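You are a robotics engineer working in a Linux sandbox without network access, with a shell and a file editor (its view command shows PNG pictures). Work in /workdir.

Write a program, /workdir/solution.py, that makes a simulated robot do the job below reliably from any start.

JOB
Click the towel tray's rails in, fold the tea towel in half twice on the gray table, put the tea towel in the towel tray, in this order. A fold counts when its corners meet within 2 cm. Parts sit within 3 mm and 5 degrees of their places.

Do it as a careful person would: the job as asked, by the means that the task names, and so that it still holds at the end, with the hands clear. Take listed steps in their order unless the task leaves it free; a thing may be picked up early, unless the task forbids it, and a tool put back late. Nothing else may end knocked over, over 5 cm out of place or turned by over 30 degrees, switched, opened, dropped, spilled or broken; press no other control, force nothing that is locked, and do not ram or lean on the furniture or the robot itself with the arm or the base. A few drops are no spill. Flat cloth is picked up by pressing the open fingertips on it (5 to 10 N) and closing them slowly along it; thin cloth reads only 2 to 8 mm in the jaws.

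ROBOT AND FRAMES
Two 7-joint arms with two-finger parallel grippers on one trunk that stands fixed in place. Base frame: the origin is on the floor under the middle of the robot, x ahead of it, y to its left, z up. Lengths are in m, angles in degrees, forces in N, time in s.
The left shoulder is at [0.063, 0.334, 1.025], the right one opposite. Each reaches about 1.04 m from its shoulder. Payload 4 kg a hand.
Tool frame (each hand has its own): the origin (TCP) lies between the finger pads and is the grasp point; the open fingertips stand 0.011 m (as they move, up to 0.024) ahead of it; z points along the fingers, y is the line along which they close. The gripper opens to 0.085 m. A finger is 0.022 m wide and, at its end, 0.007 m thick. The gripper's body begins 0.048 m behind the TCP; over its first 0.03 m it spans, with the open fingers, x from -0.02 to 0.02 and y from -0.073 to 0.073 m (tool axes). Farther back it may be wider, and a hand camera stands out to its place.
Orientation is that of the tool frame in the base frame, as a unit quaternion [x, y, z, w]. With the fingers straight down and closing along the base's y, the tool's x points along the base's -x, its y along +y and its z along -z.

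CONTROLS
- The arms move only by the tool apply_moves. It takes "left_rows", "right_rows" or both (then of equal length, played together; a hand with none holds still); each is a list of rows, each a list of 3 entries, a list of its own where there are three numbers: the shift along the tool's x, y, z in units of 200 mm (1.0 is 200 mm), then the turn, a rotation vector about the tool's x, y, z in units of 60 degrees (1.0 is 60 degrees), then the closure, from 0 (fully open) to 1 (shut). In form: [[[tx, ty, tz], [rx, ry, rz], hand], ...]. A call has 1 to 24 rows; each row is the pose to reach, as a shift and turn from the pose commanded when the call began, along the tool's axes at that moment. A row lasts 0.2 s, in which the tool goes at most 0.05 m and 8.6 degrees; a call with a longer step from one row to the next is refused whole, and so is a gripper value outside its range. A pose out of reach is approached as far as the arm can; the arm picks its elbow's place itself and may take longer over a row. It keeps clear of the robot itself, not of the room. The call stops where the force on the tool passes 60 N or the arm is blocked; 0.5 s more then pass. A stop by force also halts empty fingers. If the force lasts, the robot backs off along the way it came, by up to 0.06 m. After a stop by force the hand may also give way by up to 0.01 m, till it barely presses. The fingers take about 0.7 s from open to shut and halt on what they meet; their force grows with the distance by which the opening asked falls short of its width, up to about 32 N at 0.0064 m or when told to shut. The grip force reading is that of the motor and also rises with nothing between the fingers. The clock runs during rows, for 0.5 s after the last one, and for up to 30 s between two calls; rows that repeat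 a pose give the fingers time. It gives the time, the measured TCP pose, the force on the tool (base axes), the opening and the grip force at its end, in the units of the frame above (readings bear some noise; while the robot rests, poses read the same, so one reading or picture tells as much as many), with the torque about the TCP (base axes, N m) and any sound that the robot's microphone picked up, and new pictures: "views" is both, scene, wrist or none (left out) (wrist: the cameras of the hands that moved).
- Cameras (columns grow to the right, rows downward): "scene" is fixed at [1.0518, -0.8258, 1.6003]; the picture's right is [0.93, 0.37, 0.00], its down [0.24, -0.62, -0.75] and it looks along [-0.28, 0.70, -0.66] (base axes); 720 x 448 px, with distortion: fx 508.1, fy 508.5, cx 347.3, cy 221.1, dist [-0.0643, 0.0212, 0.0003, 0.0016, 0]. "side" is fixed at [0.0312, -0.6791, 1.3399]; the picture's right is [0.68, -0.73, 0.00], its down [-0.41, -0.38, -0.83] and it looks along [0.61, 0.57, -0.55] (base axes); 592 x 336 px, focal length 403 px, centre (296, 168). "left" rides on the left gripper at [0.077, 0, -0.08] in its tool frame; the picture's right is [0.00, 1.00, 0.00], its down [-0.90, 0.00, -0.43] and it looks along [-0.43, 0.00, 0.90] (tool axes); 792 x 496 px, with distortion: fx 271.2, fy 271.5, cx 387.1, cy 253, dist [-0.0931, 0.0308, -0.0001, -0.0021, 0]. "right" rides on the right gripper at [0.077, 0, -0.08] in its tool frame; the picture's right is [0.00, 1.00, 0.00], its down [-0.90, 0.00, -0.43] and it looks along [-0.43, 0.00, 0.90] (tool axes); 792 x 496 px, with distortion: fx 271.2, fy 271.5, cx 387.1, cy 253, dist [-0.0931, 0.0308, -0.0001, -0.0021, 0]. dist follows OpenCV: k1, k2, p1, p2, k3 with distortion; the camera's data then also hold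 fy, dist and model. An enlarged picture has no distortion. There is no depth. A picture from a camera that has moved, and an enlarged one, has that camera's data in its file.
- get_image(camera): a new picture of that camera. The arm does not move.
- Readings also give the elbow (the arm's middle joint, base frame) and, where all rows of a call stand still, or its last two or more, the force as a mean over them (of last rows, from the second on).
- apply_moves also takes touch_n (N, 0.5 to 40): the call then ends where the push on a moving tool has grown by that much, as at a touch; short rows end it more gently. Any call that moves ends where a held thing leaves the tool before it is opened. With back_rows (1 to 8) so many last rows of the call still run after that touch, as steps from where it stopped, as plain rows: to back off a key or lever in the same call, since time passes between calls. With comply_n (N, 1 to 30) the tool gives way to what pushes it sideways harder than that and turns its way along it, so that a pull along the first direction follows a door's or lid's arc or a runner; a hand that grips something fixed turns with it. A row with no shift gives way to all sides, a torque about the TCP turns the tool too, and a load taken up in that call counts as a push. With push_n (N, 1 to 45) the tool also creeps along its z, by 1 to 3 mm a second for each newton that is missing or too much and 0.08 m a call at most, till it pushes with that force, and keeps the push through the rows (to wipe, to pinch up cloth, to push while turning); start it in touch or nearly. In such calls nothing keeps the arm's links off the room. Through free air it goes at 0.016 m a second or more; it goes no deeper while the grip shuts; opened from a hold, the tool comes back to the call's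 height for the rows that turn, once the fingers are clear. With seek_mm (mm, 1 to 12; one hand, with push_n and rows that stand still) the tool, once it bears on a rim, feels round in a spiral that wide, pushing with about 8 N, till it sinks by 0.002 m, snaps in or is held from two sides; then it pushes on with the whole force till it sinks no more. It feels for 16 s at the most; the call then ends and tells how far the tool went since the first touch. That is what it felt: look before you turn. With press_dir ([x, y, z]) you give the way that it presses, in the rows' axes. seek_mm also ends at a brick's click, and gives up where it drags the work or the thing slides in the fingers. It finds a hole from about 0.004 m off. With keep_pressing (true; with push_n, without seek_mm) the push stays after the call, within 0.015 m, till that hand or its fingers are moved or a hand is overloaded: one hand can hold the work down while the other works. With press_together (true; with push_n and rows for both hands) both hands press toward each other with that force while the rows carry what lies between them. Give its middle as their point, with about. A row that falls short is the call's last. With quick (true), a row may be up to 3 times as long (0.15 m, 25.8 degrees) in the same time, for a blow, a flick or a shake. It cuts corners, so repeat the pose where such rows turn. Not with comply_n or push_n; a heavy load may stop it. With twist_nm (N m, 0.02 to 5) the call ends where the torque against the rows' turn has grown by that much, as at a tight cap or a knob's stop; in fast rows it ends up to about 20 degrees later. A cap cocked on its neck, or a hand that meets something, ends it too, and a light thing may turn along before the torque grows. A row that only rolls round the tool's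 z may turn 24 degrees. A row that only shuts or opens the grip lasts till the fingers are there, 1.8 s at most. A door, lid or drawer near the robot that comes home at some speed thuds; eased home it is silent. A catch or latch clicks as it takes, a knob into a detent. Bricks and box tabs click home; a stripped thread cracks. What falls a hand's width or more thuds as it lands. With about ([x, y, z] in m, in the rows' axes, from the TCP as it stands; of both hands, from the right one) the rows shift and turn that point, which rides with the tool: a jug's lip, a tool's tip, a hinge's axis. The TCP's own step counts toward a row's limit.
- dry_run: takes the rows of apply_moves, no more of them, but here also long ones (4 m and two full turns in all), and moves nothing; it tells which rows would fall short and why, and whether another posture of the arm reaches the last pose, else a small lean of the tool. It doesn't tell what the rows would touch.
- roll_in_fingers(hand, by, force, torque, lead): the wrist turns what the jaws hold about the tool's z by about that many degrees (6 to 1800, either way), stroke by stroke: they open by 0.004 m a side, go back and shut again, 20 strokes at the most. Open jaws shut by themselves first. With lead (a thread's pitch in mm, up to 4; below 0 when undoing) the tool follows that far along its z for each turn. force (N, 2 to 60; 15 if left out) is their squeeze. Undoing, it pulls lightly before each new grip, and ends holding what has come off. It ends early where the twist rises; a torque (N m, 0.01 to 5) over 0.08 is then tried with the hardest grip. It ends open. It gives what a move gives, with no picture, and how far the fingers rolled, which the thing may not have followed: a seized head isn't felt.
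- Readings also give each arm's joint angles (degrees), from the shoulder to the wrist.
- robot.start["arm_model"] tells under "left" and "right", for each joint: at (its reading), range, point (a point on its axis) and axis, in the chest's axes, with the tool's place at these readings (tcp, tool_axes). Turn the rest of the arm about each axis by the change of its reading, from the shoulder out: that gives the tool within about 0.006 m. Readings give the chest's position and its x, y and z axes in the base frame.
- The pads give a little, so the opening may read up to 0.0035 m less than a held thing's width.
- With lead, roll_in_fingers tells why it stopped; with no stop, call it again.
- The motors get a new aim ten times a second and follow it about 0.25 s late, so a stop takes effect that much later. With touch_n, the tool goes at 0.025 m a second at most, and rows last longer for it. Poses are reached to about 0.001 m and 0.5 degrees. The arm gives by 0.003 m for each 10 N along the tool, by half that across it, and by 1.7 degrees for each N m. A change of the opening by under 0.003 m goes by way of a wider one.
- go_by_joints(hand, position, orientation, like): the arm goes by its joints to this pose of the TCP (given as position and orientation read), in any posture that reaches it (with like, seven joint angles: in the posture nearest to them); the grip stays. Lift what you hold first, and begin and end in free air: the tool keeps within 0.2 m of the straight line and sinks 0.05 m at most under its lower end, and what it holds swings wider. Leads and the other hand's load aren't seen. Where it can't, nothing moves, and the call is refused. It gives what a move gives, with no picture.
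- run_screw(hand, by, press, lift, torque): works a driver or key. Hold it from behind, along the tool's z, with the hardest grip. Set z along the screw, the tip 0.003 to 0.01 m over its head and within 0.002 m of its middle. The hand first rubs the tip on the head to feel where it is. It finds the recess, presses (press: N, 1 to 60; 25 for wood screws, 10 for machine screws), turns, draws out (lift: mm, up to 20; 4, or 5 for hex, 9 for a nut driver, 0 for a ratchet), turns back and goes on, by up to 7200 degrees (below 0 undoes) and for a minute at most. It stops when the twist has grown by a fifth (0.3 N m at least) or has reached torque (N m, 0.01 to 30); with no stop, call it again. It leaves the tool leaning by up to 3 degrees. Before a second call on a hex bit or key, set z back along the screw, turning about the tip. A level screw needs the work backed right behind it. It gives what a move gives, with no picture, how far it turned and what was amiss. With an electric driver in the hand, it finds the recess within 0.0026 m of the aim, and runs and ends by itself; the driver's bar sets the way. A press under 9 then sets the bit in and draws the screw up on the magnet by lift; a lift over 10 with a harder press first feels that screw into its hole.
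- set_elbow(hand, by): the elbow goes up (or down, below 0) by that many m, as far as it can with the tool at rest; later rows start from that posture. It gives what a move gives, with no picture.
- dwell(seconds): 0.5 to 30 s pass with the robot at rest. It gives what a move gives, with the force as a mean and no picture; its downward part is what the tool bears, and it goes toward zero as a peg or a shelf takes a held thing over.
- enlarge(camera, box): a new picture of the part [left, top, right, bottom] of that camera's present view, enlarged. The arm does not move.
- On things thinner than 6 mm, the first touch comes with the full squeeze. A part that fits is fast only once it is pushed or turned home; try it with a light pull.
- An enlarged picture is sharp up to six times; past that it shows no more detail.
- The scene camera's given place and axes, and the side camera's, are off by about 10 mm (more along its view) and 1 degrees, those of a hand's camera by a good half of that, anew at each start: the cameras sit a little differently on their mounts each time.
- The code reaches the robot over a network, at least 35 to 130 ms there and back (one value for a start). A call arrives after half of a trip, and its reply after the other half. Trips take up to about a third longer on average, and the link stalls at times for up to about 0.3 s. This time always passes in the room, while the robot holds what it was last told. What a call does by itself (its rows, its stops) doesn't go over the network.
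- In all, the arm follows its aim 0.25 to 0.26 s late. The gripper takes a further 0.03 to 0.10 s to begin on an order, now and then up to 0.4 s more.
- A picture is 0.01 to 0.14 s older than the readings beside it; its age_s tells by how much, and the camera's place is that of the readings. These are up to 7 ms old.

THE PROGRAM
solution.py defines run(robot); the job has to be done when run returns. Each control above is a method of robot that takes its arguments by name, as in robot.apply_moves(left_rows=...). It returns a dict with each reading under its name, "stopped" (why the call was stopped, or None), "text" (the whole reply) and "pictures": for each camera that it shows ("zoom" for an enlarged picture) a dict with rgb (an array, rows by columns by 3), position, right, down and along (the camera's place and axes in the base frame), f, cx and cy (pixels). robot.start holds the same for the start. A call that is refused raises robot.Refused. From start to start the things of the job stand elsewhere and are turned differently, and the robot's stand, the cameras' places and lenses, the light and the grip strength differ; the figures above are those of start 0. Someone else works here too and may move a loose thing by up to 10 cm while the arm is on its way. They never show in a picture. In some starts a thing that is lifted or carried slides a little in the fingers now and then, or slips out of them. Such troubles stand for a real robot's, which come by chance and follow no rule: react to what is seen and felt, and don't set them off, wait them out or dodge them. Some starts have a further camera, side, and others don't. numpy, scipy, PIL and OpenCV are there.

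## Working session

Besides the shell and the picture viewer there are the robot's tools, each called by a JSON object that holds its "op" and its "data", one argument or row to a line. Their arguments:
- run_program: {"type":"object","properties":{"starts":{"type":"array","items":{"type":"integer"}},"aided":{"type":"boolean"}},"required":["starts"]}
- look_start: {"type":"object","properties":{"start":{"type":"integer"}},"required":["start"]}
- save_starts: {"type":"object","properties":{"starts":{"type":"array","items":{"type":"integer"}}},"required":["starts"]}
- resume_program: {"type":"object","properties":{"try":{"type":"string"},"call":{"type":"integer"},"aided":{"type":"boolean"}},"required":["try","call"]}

Start 0 reads:
time: 0.0
left_position: [0.5481, 0.3045, 0.996]
left_orientation: [0.001, 1.0, 0.0, 0.001]
left_force: [0.0, 0.0, 0.3]
left_torque: [0.01, -0.02, 0.0]
left_finger_gap: 0.0851
left_gripper_force: 0.0
left_joint angles: [37.7, 35.7, 61.2, 82.5, -31.3, 80.0, -155.8]
left_elbow: [0.2641, 0.1814, 1.3632]
right_position: [0.4395, -0.1348, 1.0803]
right_orientation: [0.001, 1.0, 0.0, 0.0]
right_force: [-0.1, 0.5, 0.7]
right_torque: [0.0, -0.01, -0.04]
right_finger_gap: 0.0852
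right_gripper_force: 0.0
right_joint angles: [-0.6, 20.3, -40.5, 80.4, 13.1, 84.0, 140.5]
right_elbow: [0.2003, -0.3366, 1.4213]
chest position: [-0.0002, 0.0, 1.0249]
chest axes: [[1.0, -0.0004, 0.0], [0.0004, 1.0, 0.0], [0.0, 0.0, 1.0]]
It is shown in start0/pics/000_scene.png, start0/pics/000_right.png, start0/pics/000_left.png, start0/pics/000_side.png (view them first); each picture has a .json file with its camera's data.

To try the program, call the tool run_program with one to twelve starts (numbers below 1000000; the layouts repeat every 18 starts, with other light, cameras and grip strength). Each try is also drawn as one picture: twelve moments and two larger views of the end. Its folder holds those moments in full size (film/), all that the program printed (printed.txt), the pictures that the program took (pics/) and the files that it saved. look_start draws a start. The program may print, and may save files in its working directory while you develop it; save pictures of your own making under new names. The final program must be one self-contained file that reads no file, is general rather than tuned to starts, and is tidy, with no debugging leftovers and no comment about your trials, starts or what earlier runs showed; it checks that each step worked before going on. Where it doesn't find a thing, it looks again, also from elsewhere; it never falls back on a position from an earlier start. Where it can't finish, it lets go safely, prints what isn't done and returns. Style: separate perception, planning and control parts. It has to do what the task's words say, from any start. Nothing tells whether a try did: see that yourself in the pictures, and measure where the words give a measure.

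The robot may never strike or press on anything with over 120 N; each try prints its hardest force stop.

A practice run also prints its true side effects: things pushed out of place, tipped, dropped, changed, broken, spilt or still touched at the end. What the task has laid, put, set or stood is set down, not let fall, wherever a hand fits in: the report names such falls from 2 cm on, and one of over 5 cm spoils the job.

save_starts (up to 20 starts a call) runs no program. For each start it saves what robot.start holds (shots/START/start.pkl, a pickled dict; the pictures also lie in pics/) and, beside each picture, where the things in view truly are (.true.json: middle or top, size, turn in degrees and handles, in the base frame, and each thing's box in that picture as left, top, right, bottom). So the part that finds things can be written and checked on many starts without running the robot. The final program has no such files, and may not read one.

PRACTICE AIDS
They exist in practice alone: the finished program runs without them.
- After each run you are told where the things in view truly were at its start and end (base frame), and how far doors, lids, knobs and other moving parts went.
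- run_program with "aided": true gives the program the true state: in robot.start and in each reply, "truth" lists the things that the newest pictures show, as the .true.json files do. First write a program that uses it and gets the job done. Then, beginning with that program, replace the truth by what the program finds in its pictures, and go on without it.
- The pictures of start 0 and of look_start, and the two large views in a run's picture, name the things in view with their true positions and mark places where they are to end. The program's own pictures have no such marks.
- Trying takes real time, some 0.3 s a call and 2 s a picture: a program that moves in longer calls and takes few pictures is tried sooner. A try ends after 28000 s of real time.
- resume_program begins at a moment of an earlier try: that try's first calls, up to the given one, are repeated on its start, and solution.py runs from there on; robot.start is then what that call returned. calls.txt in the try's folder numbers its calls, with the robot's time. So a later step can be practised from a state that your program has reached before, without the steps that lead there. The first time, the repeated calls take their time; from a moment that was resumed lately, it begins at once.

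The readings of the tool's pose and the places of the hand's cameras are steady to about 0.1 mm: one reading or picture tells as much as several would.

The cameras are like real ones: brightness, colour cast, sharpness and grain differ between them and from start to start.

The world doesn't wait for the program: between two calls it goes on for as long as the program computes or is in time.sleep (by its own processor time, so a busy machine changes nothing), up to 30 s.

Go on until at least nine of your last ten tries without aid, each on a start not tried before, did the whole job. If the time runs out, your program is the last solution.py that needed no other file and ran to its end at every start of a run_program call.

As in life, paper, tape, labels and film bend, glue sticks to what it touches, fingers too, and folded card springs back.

```bash
cd /workdir; ls -laR . | head -50; for f in start0/pics/*.json; do echo $f; cat $f; echo; done; nproc; free -g; python -V
```

```text
.:
total 16
drwxr-xr-x  4 agent agent 4096 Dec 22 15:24 .
drwxr-xr-x 22 root  root  4096 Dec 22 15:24 ..
drwxr-xr-x  2 agent agent 4096 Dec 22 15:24 pics
drwxr-xr-x  3 agent agent 4096 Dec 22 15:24 start0

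./pics:
total 8
drwxr-xr-x 2 agent agent 4096 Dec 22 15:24 .
drwxr-xr-x 4 agent agent 4096 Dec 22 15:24 ..

./start0:
total 12
drwxr-xr-x 3 agent agent 4096 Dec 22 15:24 .
drwxr-xr-x 4 agent agent 4096 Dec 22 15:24 ..
drwxr-xr-x 2 agent agent 4096 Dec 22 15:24 pics

./start0/pics:
total 1636
drwxr-xr-x 2 agent agent   4096 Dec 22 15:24 .
drwxr-xr-x 3 agent agent   4096 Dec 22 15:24 ..
-rw-r--r-- 1 agent agent    275 Jan  1  1970 000_left.json
-rw-r--r-- 1 agent agent 422109 Jan  1  1970 000_left.png
-rw-r--r-- 1 agent agent    276 Jan  1  1970 000_right.json
-rw-r--r-- 1 agent agent 495037 Jan  1  1970 000_right.png
-rw-r--r-- 1 agent agent    276 Jan  1  1970 000_scene.json
-rw-r--r-- 1 agent agent 426340 Jan  1  1970 000_scene.png
-rw-r--r-- 1 agent agent    198 Jan  1  1970 000_side.json
-rw-r--r-- 1 agent agent 296648 Jan  1  1970 000_side.png
start0/pics/000_left.json
{"position": [0.4709, 0.3047, 1.0755], "right": [0.0012, 1.0, 0.0014], "down": [0.9028, -0.0017, 0.4301], "along": [0.4301, 0.0008, -0.9028], "f": 271.2, "cx": 387.1, "cy": 253.0, "fy": 271.5, "dist": [-0.0931, 0.0308, -0.0001, -0.0021, 0], "model": "radial", "age_s": 0.091}
start0/pics/000_right.json
{"position": [0.3618, -0.1347, 1.1612], "right": [0.0006, 1.0, 0.0013], "down": [0.9033, -0.0011, 0.4291], "along": [0.4291, 0.0008, -0.9033], "f": 271.2, "cx": 387.1, "cy": 253.0, "fy": 271.5, "dist": [-0.0931, 0.0308, -0.0001, -0.0021, 0], "model": "radial", "age_s": 0.093}
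start0/pics/000_scene.json
{"position": [1.0518, -0.8258, 1.6003], "right": [0.9298, 0.3681, 0.0], "down": [0.2444, -0.6173, -0.7478], "along": [-0.2753, 0.6953, -0.6639], "f": 508.1, "cx": 347.3, "cy": 221.1, "fy": 508.5, "dist": [-0.0643, 0.0212, 0.0003, 0.0016, 0], "model": "radial", "age_s": 0.091}
start0/pics/000_side.json
{"position": [0.0312, -0.6791, 1.3399], "right": [0.682, -0.7313, 0.0], "down": [-0.4055, -0.3781, -0.8322], "along": [0.6086, 0.5676, -0.5545], "f": 403.3, "cx": 296.0, "cy": 168.0, "age_s": 0.095}
2
               total        used        free      shared  buff/cache   available
Mem:               3           0           3           0           0           3
Swap:              0           0           0
Python 3.13.15
```

View /workdir/start0/pics/000_scene.png

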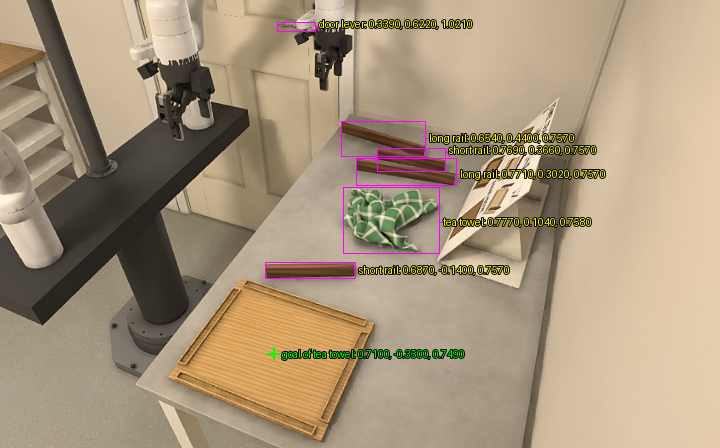

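View /workdir/start0/pics/000_right.png

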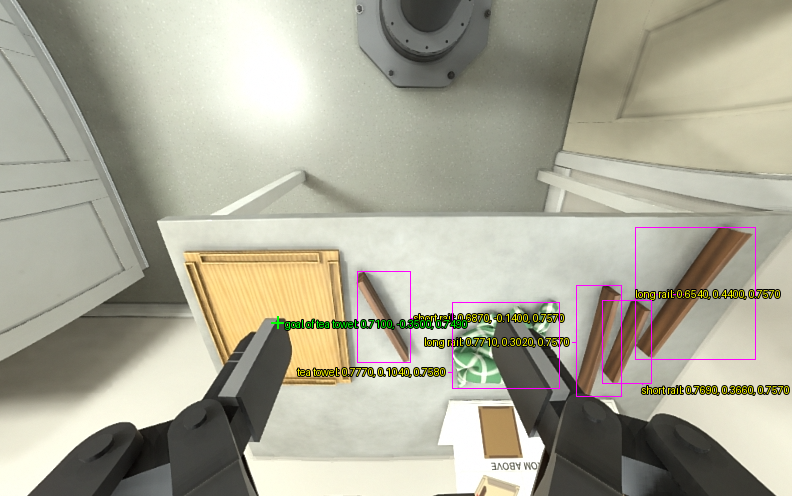

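View /workdir/start0/pics/000_left.png

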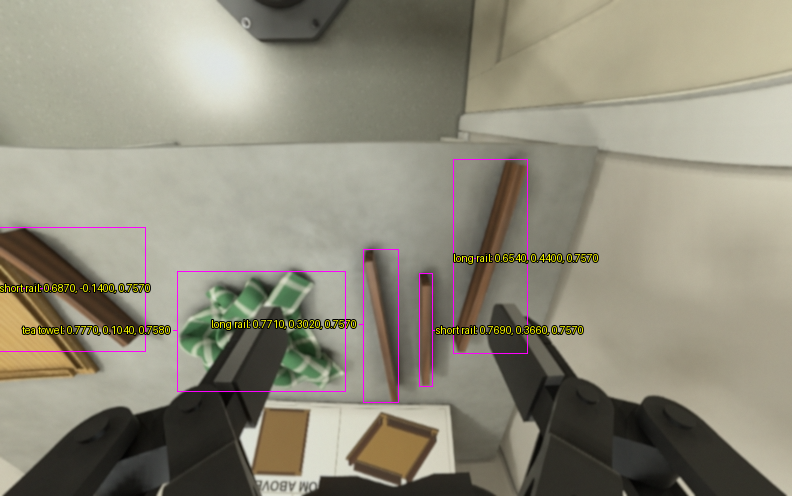

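View /workdir/start0/pics/000_side.png

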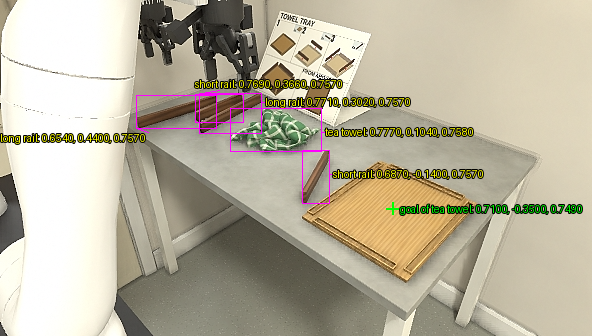

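{"op": "save_starts", "data": {
  "starts": [0,1,2,3,4,5,6,7,8,9,10,11,12,13,14,15,16,17]
}}

```text
shots/0: start.pkl, pics/000_scene.true.json, pics/000_right.true.json, pics/000_left.true.json, pics/000_side.true.json
shots/1: start.pkl, pics/000_scene.true.json, pics/000_right.true.json, pics/000_left.true.json, pics/000_side.true.json
shots/2: start.pkl, pics/000_scene.true.json, pics/000_right.true.json, pics/000_left.true.json, pics/000_side.true.json
shots/3: start.pkl, pics/000_scene.true.json, pics/000_right.true.json, pics/000_left.true.json, pics/000_side.true.json
shots/4: start.pkl, pics/000_scene.true.json, pics/000_right.true.json, pics/000_left.true.json, pics/000_side.true.json
shots/5: start.pkl, pics/000_scene.true.json, pics/000_right.true.json, pics/000_left.true.json, pics/000_side.true.json
shots/6: start.pkl, pics/000_scene.true.json, pics/000_right.true.json, pics/000_left.true.json, pics/000_side.true.json
shots/7: start.pkl, pics/000_scene.true.json, pics/000_right.true.json, pics/000_left.true.json, pics/000_side.true.json
shots/8: start.pkl, pics/000_scene.true.json, pics/000_right.true.json, pics/000_left.true.json, pics/000_side.true.json
shots/9: start.pkl, pics/000_scene.true.json, pics/000_right.true.json, pics/000_left.true.json, pics/000_side.true.json
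shots/10: start.pkl, pics/000_scene.true.json, pics/000_right.true.json, pics/000_left.true.json, pics/000_side.true.json
shots/11: start.pkl, pics/000_scene.true.json, pics/000_right.true.json, pics/000_left.true.json, pics/000_side.true.json
shots/12: start.pkl, pics/000_scene.true.json, pics/000_right.true.json, pics/000_left.true.json, pics/000_side.true.json
shots/13: start.pkl, pics/000_scene.true.json, pics/000_right.true.json, pics/000_left.true.json, pics/000_side.true.json
shots/14: start.pkl, pics/000_scene.true.json, pics/000_right.true.json, pics/000_left.true.json, pics/000_side.true.json
shots/15: start.pkl, pics/000_scene.true.json, pics/000_right.true.json, pics/000_left.true.json, pics/000_side.true.json
shots/16: start.pkl, pics/000_scene.true.json, pics/000_right.true.json, pics/000_left.true.json, pics/000_side.true.json
shots/17: start.pkl, pics/000_scene.true.json, pics/000_right.true.json, pics/000_left.true.json, pics/000_side.true.json
```

```bash
cd /workdir; ls shots/0 shots/0/pics; cat shots/0/pics/000_scene.true.json; echo; python -c "
import pickle
d=pickle.load(open('shots/0/start.pkl','rb'))
for k,v in d.items():
    if k=='pictures':
        for c,p in v.items():
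            print(c,{a:(b if a!='rgb' else b.shape) for a,b in p.items()})
    else: print(k,repr(v))
"; pip list 2>/dev/null; which gcc g++ cc
```

```text
shots/0:
pics
start.pkl

shots/0/pics:
000_left.json
000_left.png
000_left.true.json
000_right.json
000_right.png
000_right.true.json
000_scene.json
000_scene.png
000_scene.true.json
000_side.json
000_side.png
000_side.true.json
{"time_s": 0.0, "things": [{"name": "long rail", "centre": [0.654, 0.44, 0.757], "size": [0.012, 0.28, 0.034], "yaw": 83.0, "tilt": 0, "foot_top_z": [0.74, 0.774], "box": [341, 121, 425, 156]}, {"name": "long rail", "centre": [0.771, 0.302, 0.757], "size": [0.012, 0.28, 0.034], "yaw": -82.0, "tilt": 0, "foot_top_z": [0.74, 0.774], "box": [356, 158, 456, 185]}, {"name": "short rail", "centre": [0.769, 0.366, 0.757], "size": [0.2, 0.012, 0.034], "yaw": 4.0, "tilt": 0, "foot_top_z": [0.74, 0.774], "box": [377, 148, 445, 171]}, {"name": "short rail", "centre": [0.687, -0.14, 0.757], "size": [0.2, 0.012, 0.034], "yaw": 24.0, "tilt": 0, "foot_top_z": [0.74, 0.774], "box": [265, 262, 355, 278]}, {"name": "tea towel", "centre": [0.777, 0.104, 0.758], "corners": [[0.746, 0.0, 0.765], [0.901, 0.025, 0.742], [0.873, 0.233, 0.742], [0.666, 0.186, 0.751]], "top_z": 0.801, "own_corners": [[0.686, 0.204, 0.741], [0.706, 0.049, 0.741], [0.901, 0.025, 0.742], [0.873, 0.233, 0.742]], "lies_open": 0.23, "box": [343, 187, 439, 253]}, {"name": "gray table", "top": [0.845, 0.025, 0.74], "size": [1.07, 0.68], "yaw": -90.0}, {"name": "towel tray", "top": [0.71, -0.35, 0.749], "size": [0.228, 0.28], "yaw": -90.0}, {"name": "door lever", "centre": [0.339, 0.622, 1.021], "handles": [[0.308, 0.544, 1.022]], "moves": "turns", "axis": [0.0, -1.0, 0.0], "pivot": [0.378, 0.602, 1.02], "now": -0.0, "shut_open": [0.0, 40.0],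 "box": [277, 22, 315, 31]}]}
stopped None
text 'time: 0.0\nleft_position: [0.5481, 0.3045, 0.996]\nleft_orientation: [0.001, 1.0, 0.0, 0.001]\nleft_force: [0.0, 0.0, 0.3]\nleft_torque: [0.01, -0.02, 0.0]\nleft_finger_gap: 0.0851\nleft_gripper_force: 0.0\nleft_joint angles: [37.7, 35.7, 61.2, 82.5, -31.3, 80.0, -155.8]\nleft_elbow: [0.2641, 0.1814, 1.3632]\nright_position: [0.4395, -0.1348, 1.0803]\nright_orientation: [0.001, 1.0, 0.0, 0.0]\nright_force: [-0.1, 0.5, 0.7]\nright_torque: [0.0, -0.01, -0.04]\nright_finger_gap: 0.0852\nright_gripper_force: 0.0\nright_joint angles: [-0.6, 20.3, -40.5, 80.4, 13.1, 84.0, 140.5]\nright_elbow: [0.2003, -0.3366, 1.4213]\nchest position: [-0.0002, 0.0, 1.0249]\nchest axes: [[1.0, -0.0004, 0.0], [0.0004, 1.0, 0.0], [0.0, 0.0, 1.0]]'
time 0.0
left_position [0.5481, 0.3045, 0.996]
left_orientation [0.001, 1.0, 0.0, 0.001]
left_force [0.0, 0.0, 0.3]
left_torque [0.01, -0.02, 0.0]
left_finger_gap 0.0851
left_gripper_force 0.0
left_joint angles [37.7, 35.7, 61.2, 82.5, -31.3, 80.0, -155.8]
left_elbow [0.2641, 0.1814, 1.3632]
right_position [0.4395, -0.1348, 1.0803]
right_orientation [0.001, 1.0, 0.0, 0.0]
right_force [-0.1, 0.5, 0.7]
right_torque [0.0, -0.01, -0.04]
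right_finger_gap 0.0852
right_gripper_force 0.0
right_joint angles [-0.6, 20.3, -40.5, 80.4, 13.1, 84.0, 140.5]
right_elbow [0.2003, -0.3366, 1.4213]
chest position [-0.0002, 0.0, 1.0249]
chest axes [[1.0, -0.0004, 0.0], [0.0004, 1.0, 0.0], [0.0, 0.0, 1.0]]
scene {'position': array([ 1.0518, -0.8258,  1.6003]), 'right': array([0.9298, 0.3681, 0.    ]), 'down': array([ 0.2444, -0.6173, -0.7478]), 'along': array([-0.2753,  0.6953, -0.6639]), 'f': 508.1, 'cx': 347.3, 'cy': 221.1, 'fy': 508.5, 'dist': array([-0.0643,  0.0212,  0.0003,  0.0016,  0.    ]), 'model': 'radial', 'age_s': 0.091, 'rgb': (448, 720, 3)}
right {'position': array([ 0.3618, -0.1347,  1.1612]), 'right': array([6.0e-04, 1.0e+00, 1.3e-03]), 'down': array([ 0.9033, -0.0011,  0.4291]), 'along': array([ 4.291e-01,  8.000e-04, -9.033e-01]), 'f': 271.2, 'cx': 387.1, 'cy': 253.0, 'fy': 271.5, 'dist': array([-0.0931,  0.0308, -0.0001, -0.0021,  0.    ]), 'model': 'radial', 'age_s': 0.093, 'rgb': (496, 792, 3)}
left {'position': array([0.4709, 0.3047, 1.0755]), 'right': array([0.0012, 1.    , 0.0014]), 'down': array([ 0.9028, -0.0017,  0.4301]), 'along': array([ 4.301e-01,  8.000e-04, -9.028e-01]), 'f': 271.2, 'cx': 387.1, 'cy': 253.0, 'fy': 271.5, 'dist': array([-0.0931,  0.0308, -0.0001, -0.0021,  0.    ]), 'model': 'radial', 'age_s': 0.091, 'rgb': (496, 792, 3)}
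side {'position': array([ 0.0312, -0.6791,  1.3399]), 'right': array([ 0.682 , -0.7313,  0.    ]), 'down': array([-0.4055, -0.3781, -0.8322]), 'along': array([ 0.6086,  0.5676, -0.5545]), 'f': 403.3, 'cx': 296.0, 'cy': 168.0, 'age_s': 0.095, 'rgb': (336, 592, 3)}
arm_model {'left': {'at': [37.75, 35.74, 61.19, 82.47, -31.32, 79.99, -155.82], 'range': [[-175.0, 175.0], [-126.0, 126.0], [-175.0, 175.0], [2.0, 145.0], [-175.0, 175.0], [-117.0, 117.0], [-175.0, 175.0]], 'point': [[0.06, 0.33, -0.1284], [0.0633, 0.3342, 0.0], [0.1644, 0.2641, 0.1708], [0.2632, 0.1836, 0.3383], [0.4523, 0.2623, 0.299], [0.5476, 0.3048, 0.2807], [0.5479, 0.3047, 0.1133]], 'axis': [[0.0, 0.0, -1.0], [0.6122, 0.7907, 0.0], [0.4618, -0.3576, 0.8117], [-0.2673, 0.8165, 0.5117], [0.899, 0.4025, -0.1726], [-0.4087, 0.9127, -0.0002], [0.0012, 0.0003, -1.0]], 'slides': [False, False, False, False, False, False, False], 'tcp': [0.548, 0.3047, -0.0288], 'tool_axes': [[-1.0, 0.0011, -0.0012], [0.0011, 1.0, 0.0003], [0.0012, 0.0003, -1.0]]}, 'right': {'at': [-0.62, 20.33, -40.47, 80.39, 13.1, 84.02, 140.53], 'range': [[-175.0, 175.0], [-126.0, 126.0], [-175.0, 175.0], [2.0, 145.0], [-175.0, 175.0], [-117.0, 117.0], [-175.0, 175.0]], 'point': [[0.06, -0.33, -0.1284], [0.0599, -0.3354, 0.0], [0.1329, -0.3425, 0.1973], [0.2022, -0.3384, 0.396], [0.3585, -0.2019, 0.3758], [0.4397, -0.1348, 0.3648], [0.4397, -0.1347, 0.1973]], 'axis': [[0.0, 0.0, 1.0], [0.0108, 0.9999, 0.0], [-0.3473, 0.0038, -0.9377], [-0.6004, 0.7672, 0.2255], [-0.7682, -0.6317, 0.104], [-0.6352, 0.7724, 0.0], [-0.0002, -0.0002, 1.0]], 'slides': [False, False, False, False, False, False, False], 'tcp': [0.4397, -0.1346, 0.0553], 'tool_axes': [[-1.0, 0.0006, -0.0002], [0.0006, 1.0, 0.0002], [0.0002, 0.0002, -1.0]]}}which: no gcc in (/usr/local/sbin:/usr/local/bin:/usr/sbin:/usr/bin:/sbin:/bin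)
which: no g++ in (/usr/local/sbin:/usr/local/bin:/usr/sbin:/usr/bin:/sbin:/bin)
which: no cc in (/usr/local/sbin:/usr/local/bin:/usr/sbin:/usr/bin:/sbin:/bin)
```

```bash
cd /workdir; mkdir -p v; cat > mont.py <<'E'
import pickle,cv2,numpy as np
for part in range(3):
    ims=[]
    for s in range(part*6,part*6+6):
        d=pickle.load(open(f'shots/{s}/start.pkl','rb'))
        im=d['pictures']['scene']['rgb'][:,:,::-1].copy()
        print(s,im.shape,list(d['pictures']))
        im=cv2.resize(im,(720,448))
        cv2.putText(im,str(s),(10,30),0,1,(0,0,255),2)
        ims.append(im)
    cv2.imwrite(f'v/m{part}.png',np.vstack([np.hstack(ims[i:i+2]) for i in (0,2,4)]))
E
python mont.py
```

```text
0 (448, 720, 3) ['scene', 'right', 'left', 'side']
1 (448, 720, 3) ['scene', 'right', 'left', 'side']
2 (448, 720, 3) ['scene', 'right', 'left', 'side']
3 (448, 720, 3) ['scene', 'right', 'left', 'side']
4 (448, 720, 3) ['scene', 'right', 'left', 'side']
5 (448, 720, 3) ['scene', 'right', 'left', 'side']
6 (448, 720, 3) ['scene', 'right', 'left', 'side']
7 (448, 720, 3) ['scene', 'right', 'left', 'side']
8 (448, 720, 3) ['scene', 'right', 'left', 'side']
9 (448, 720, 3) ['scene', 'right', 'left', 'side']
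10 (448, 720, 3) ['scene', 'right', 'left', 'side']
11 (448, 720, 3) ['scene', 'right', 'left', 'side']
12 (448, 720, 3) ['scene', 'right', 'left', 'side']
13 (448, 720, 3) ['scene', 'right', 'left', 'side']
14 (448, 720, 3) ['scene', 'right', 'left', 'side']
15 (448, 720, 3) ['scene', 'right', 'left', 'side']
16 (448, 720, 3) ['scene', 'right', 'left', 'side']
17 (448, 720, 3) ['scene', 'right', 'left', 'side']
```

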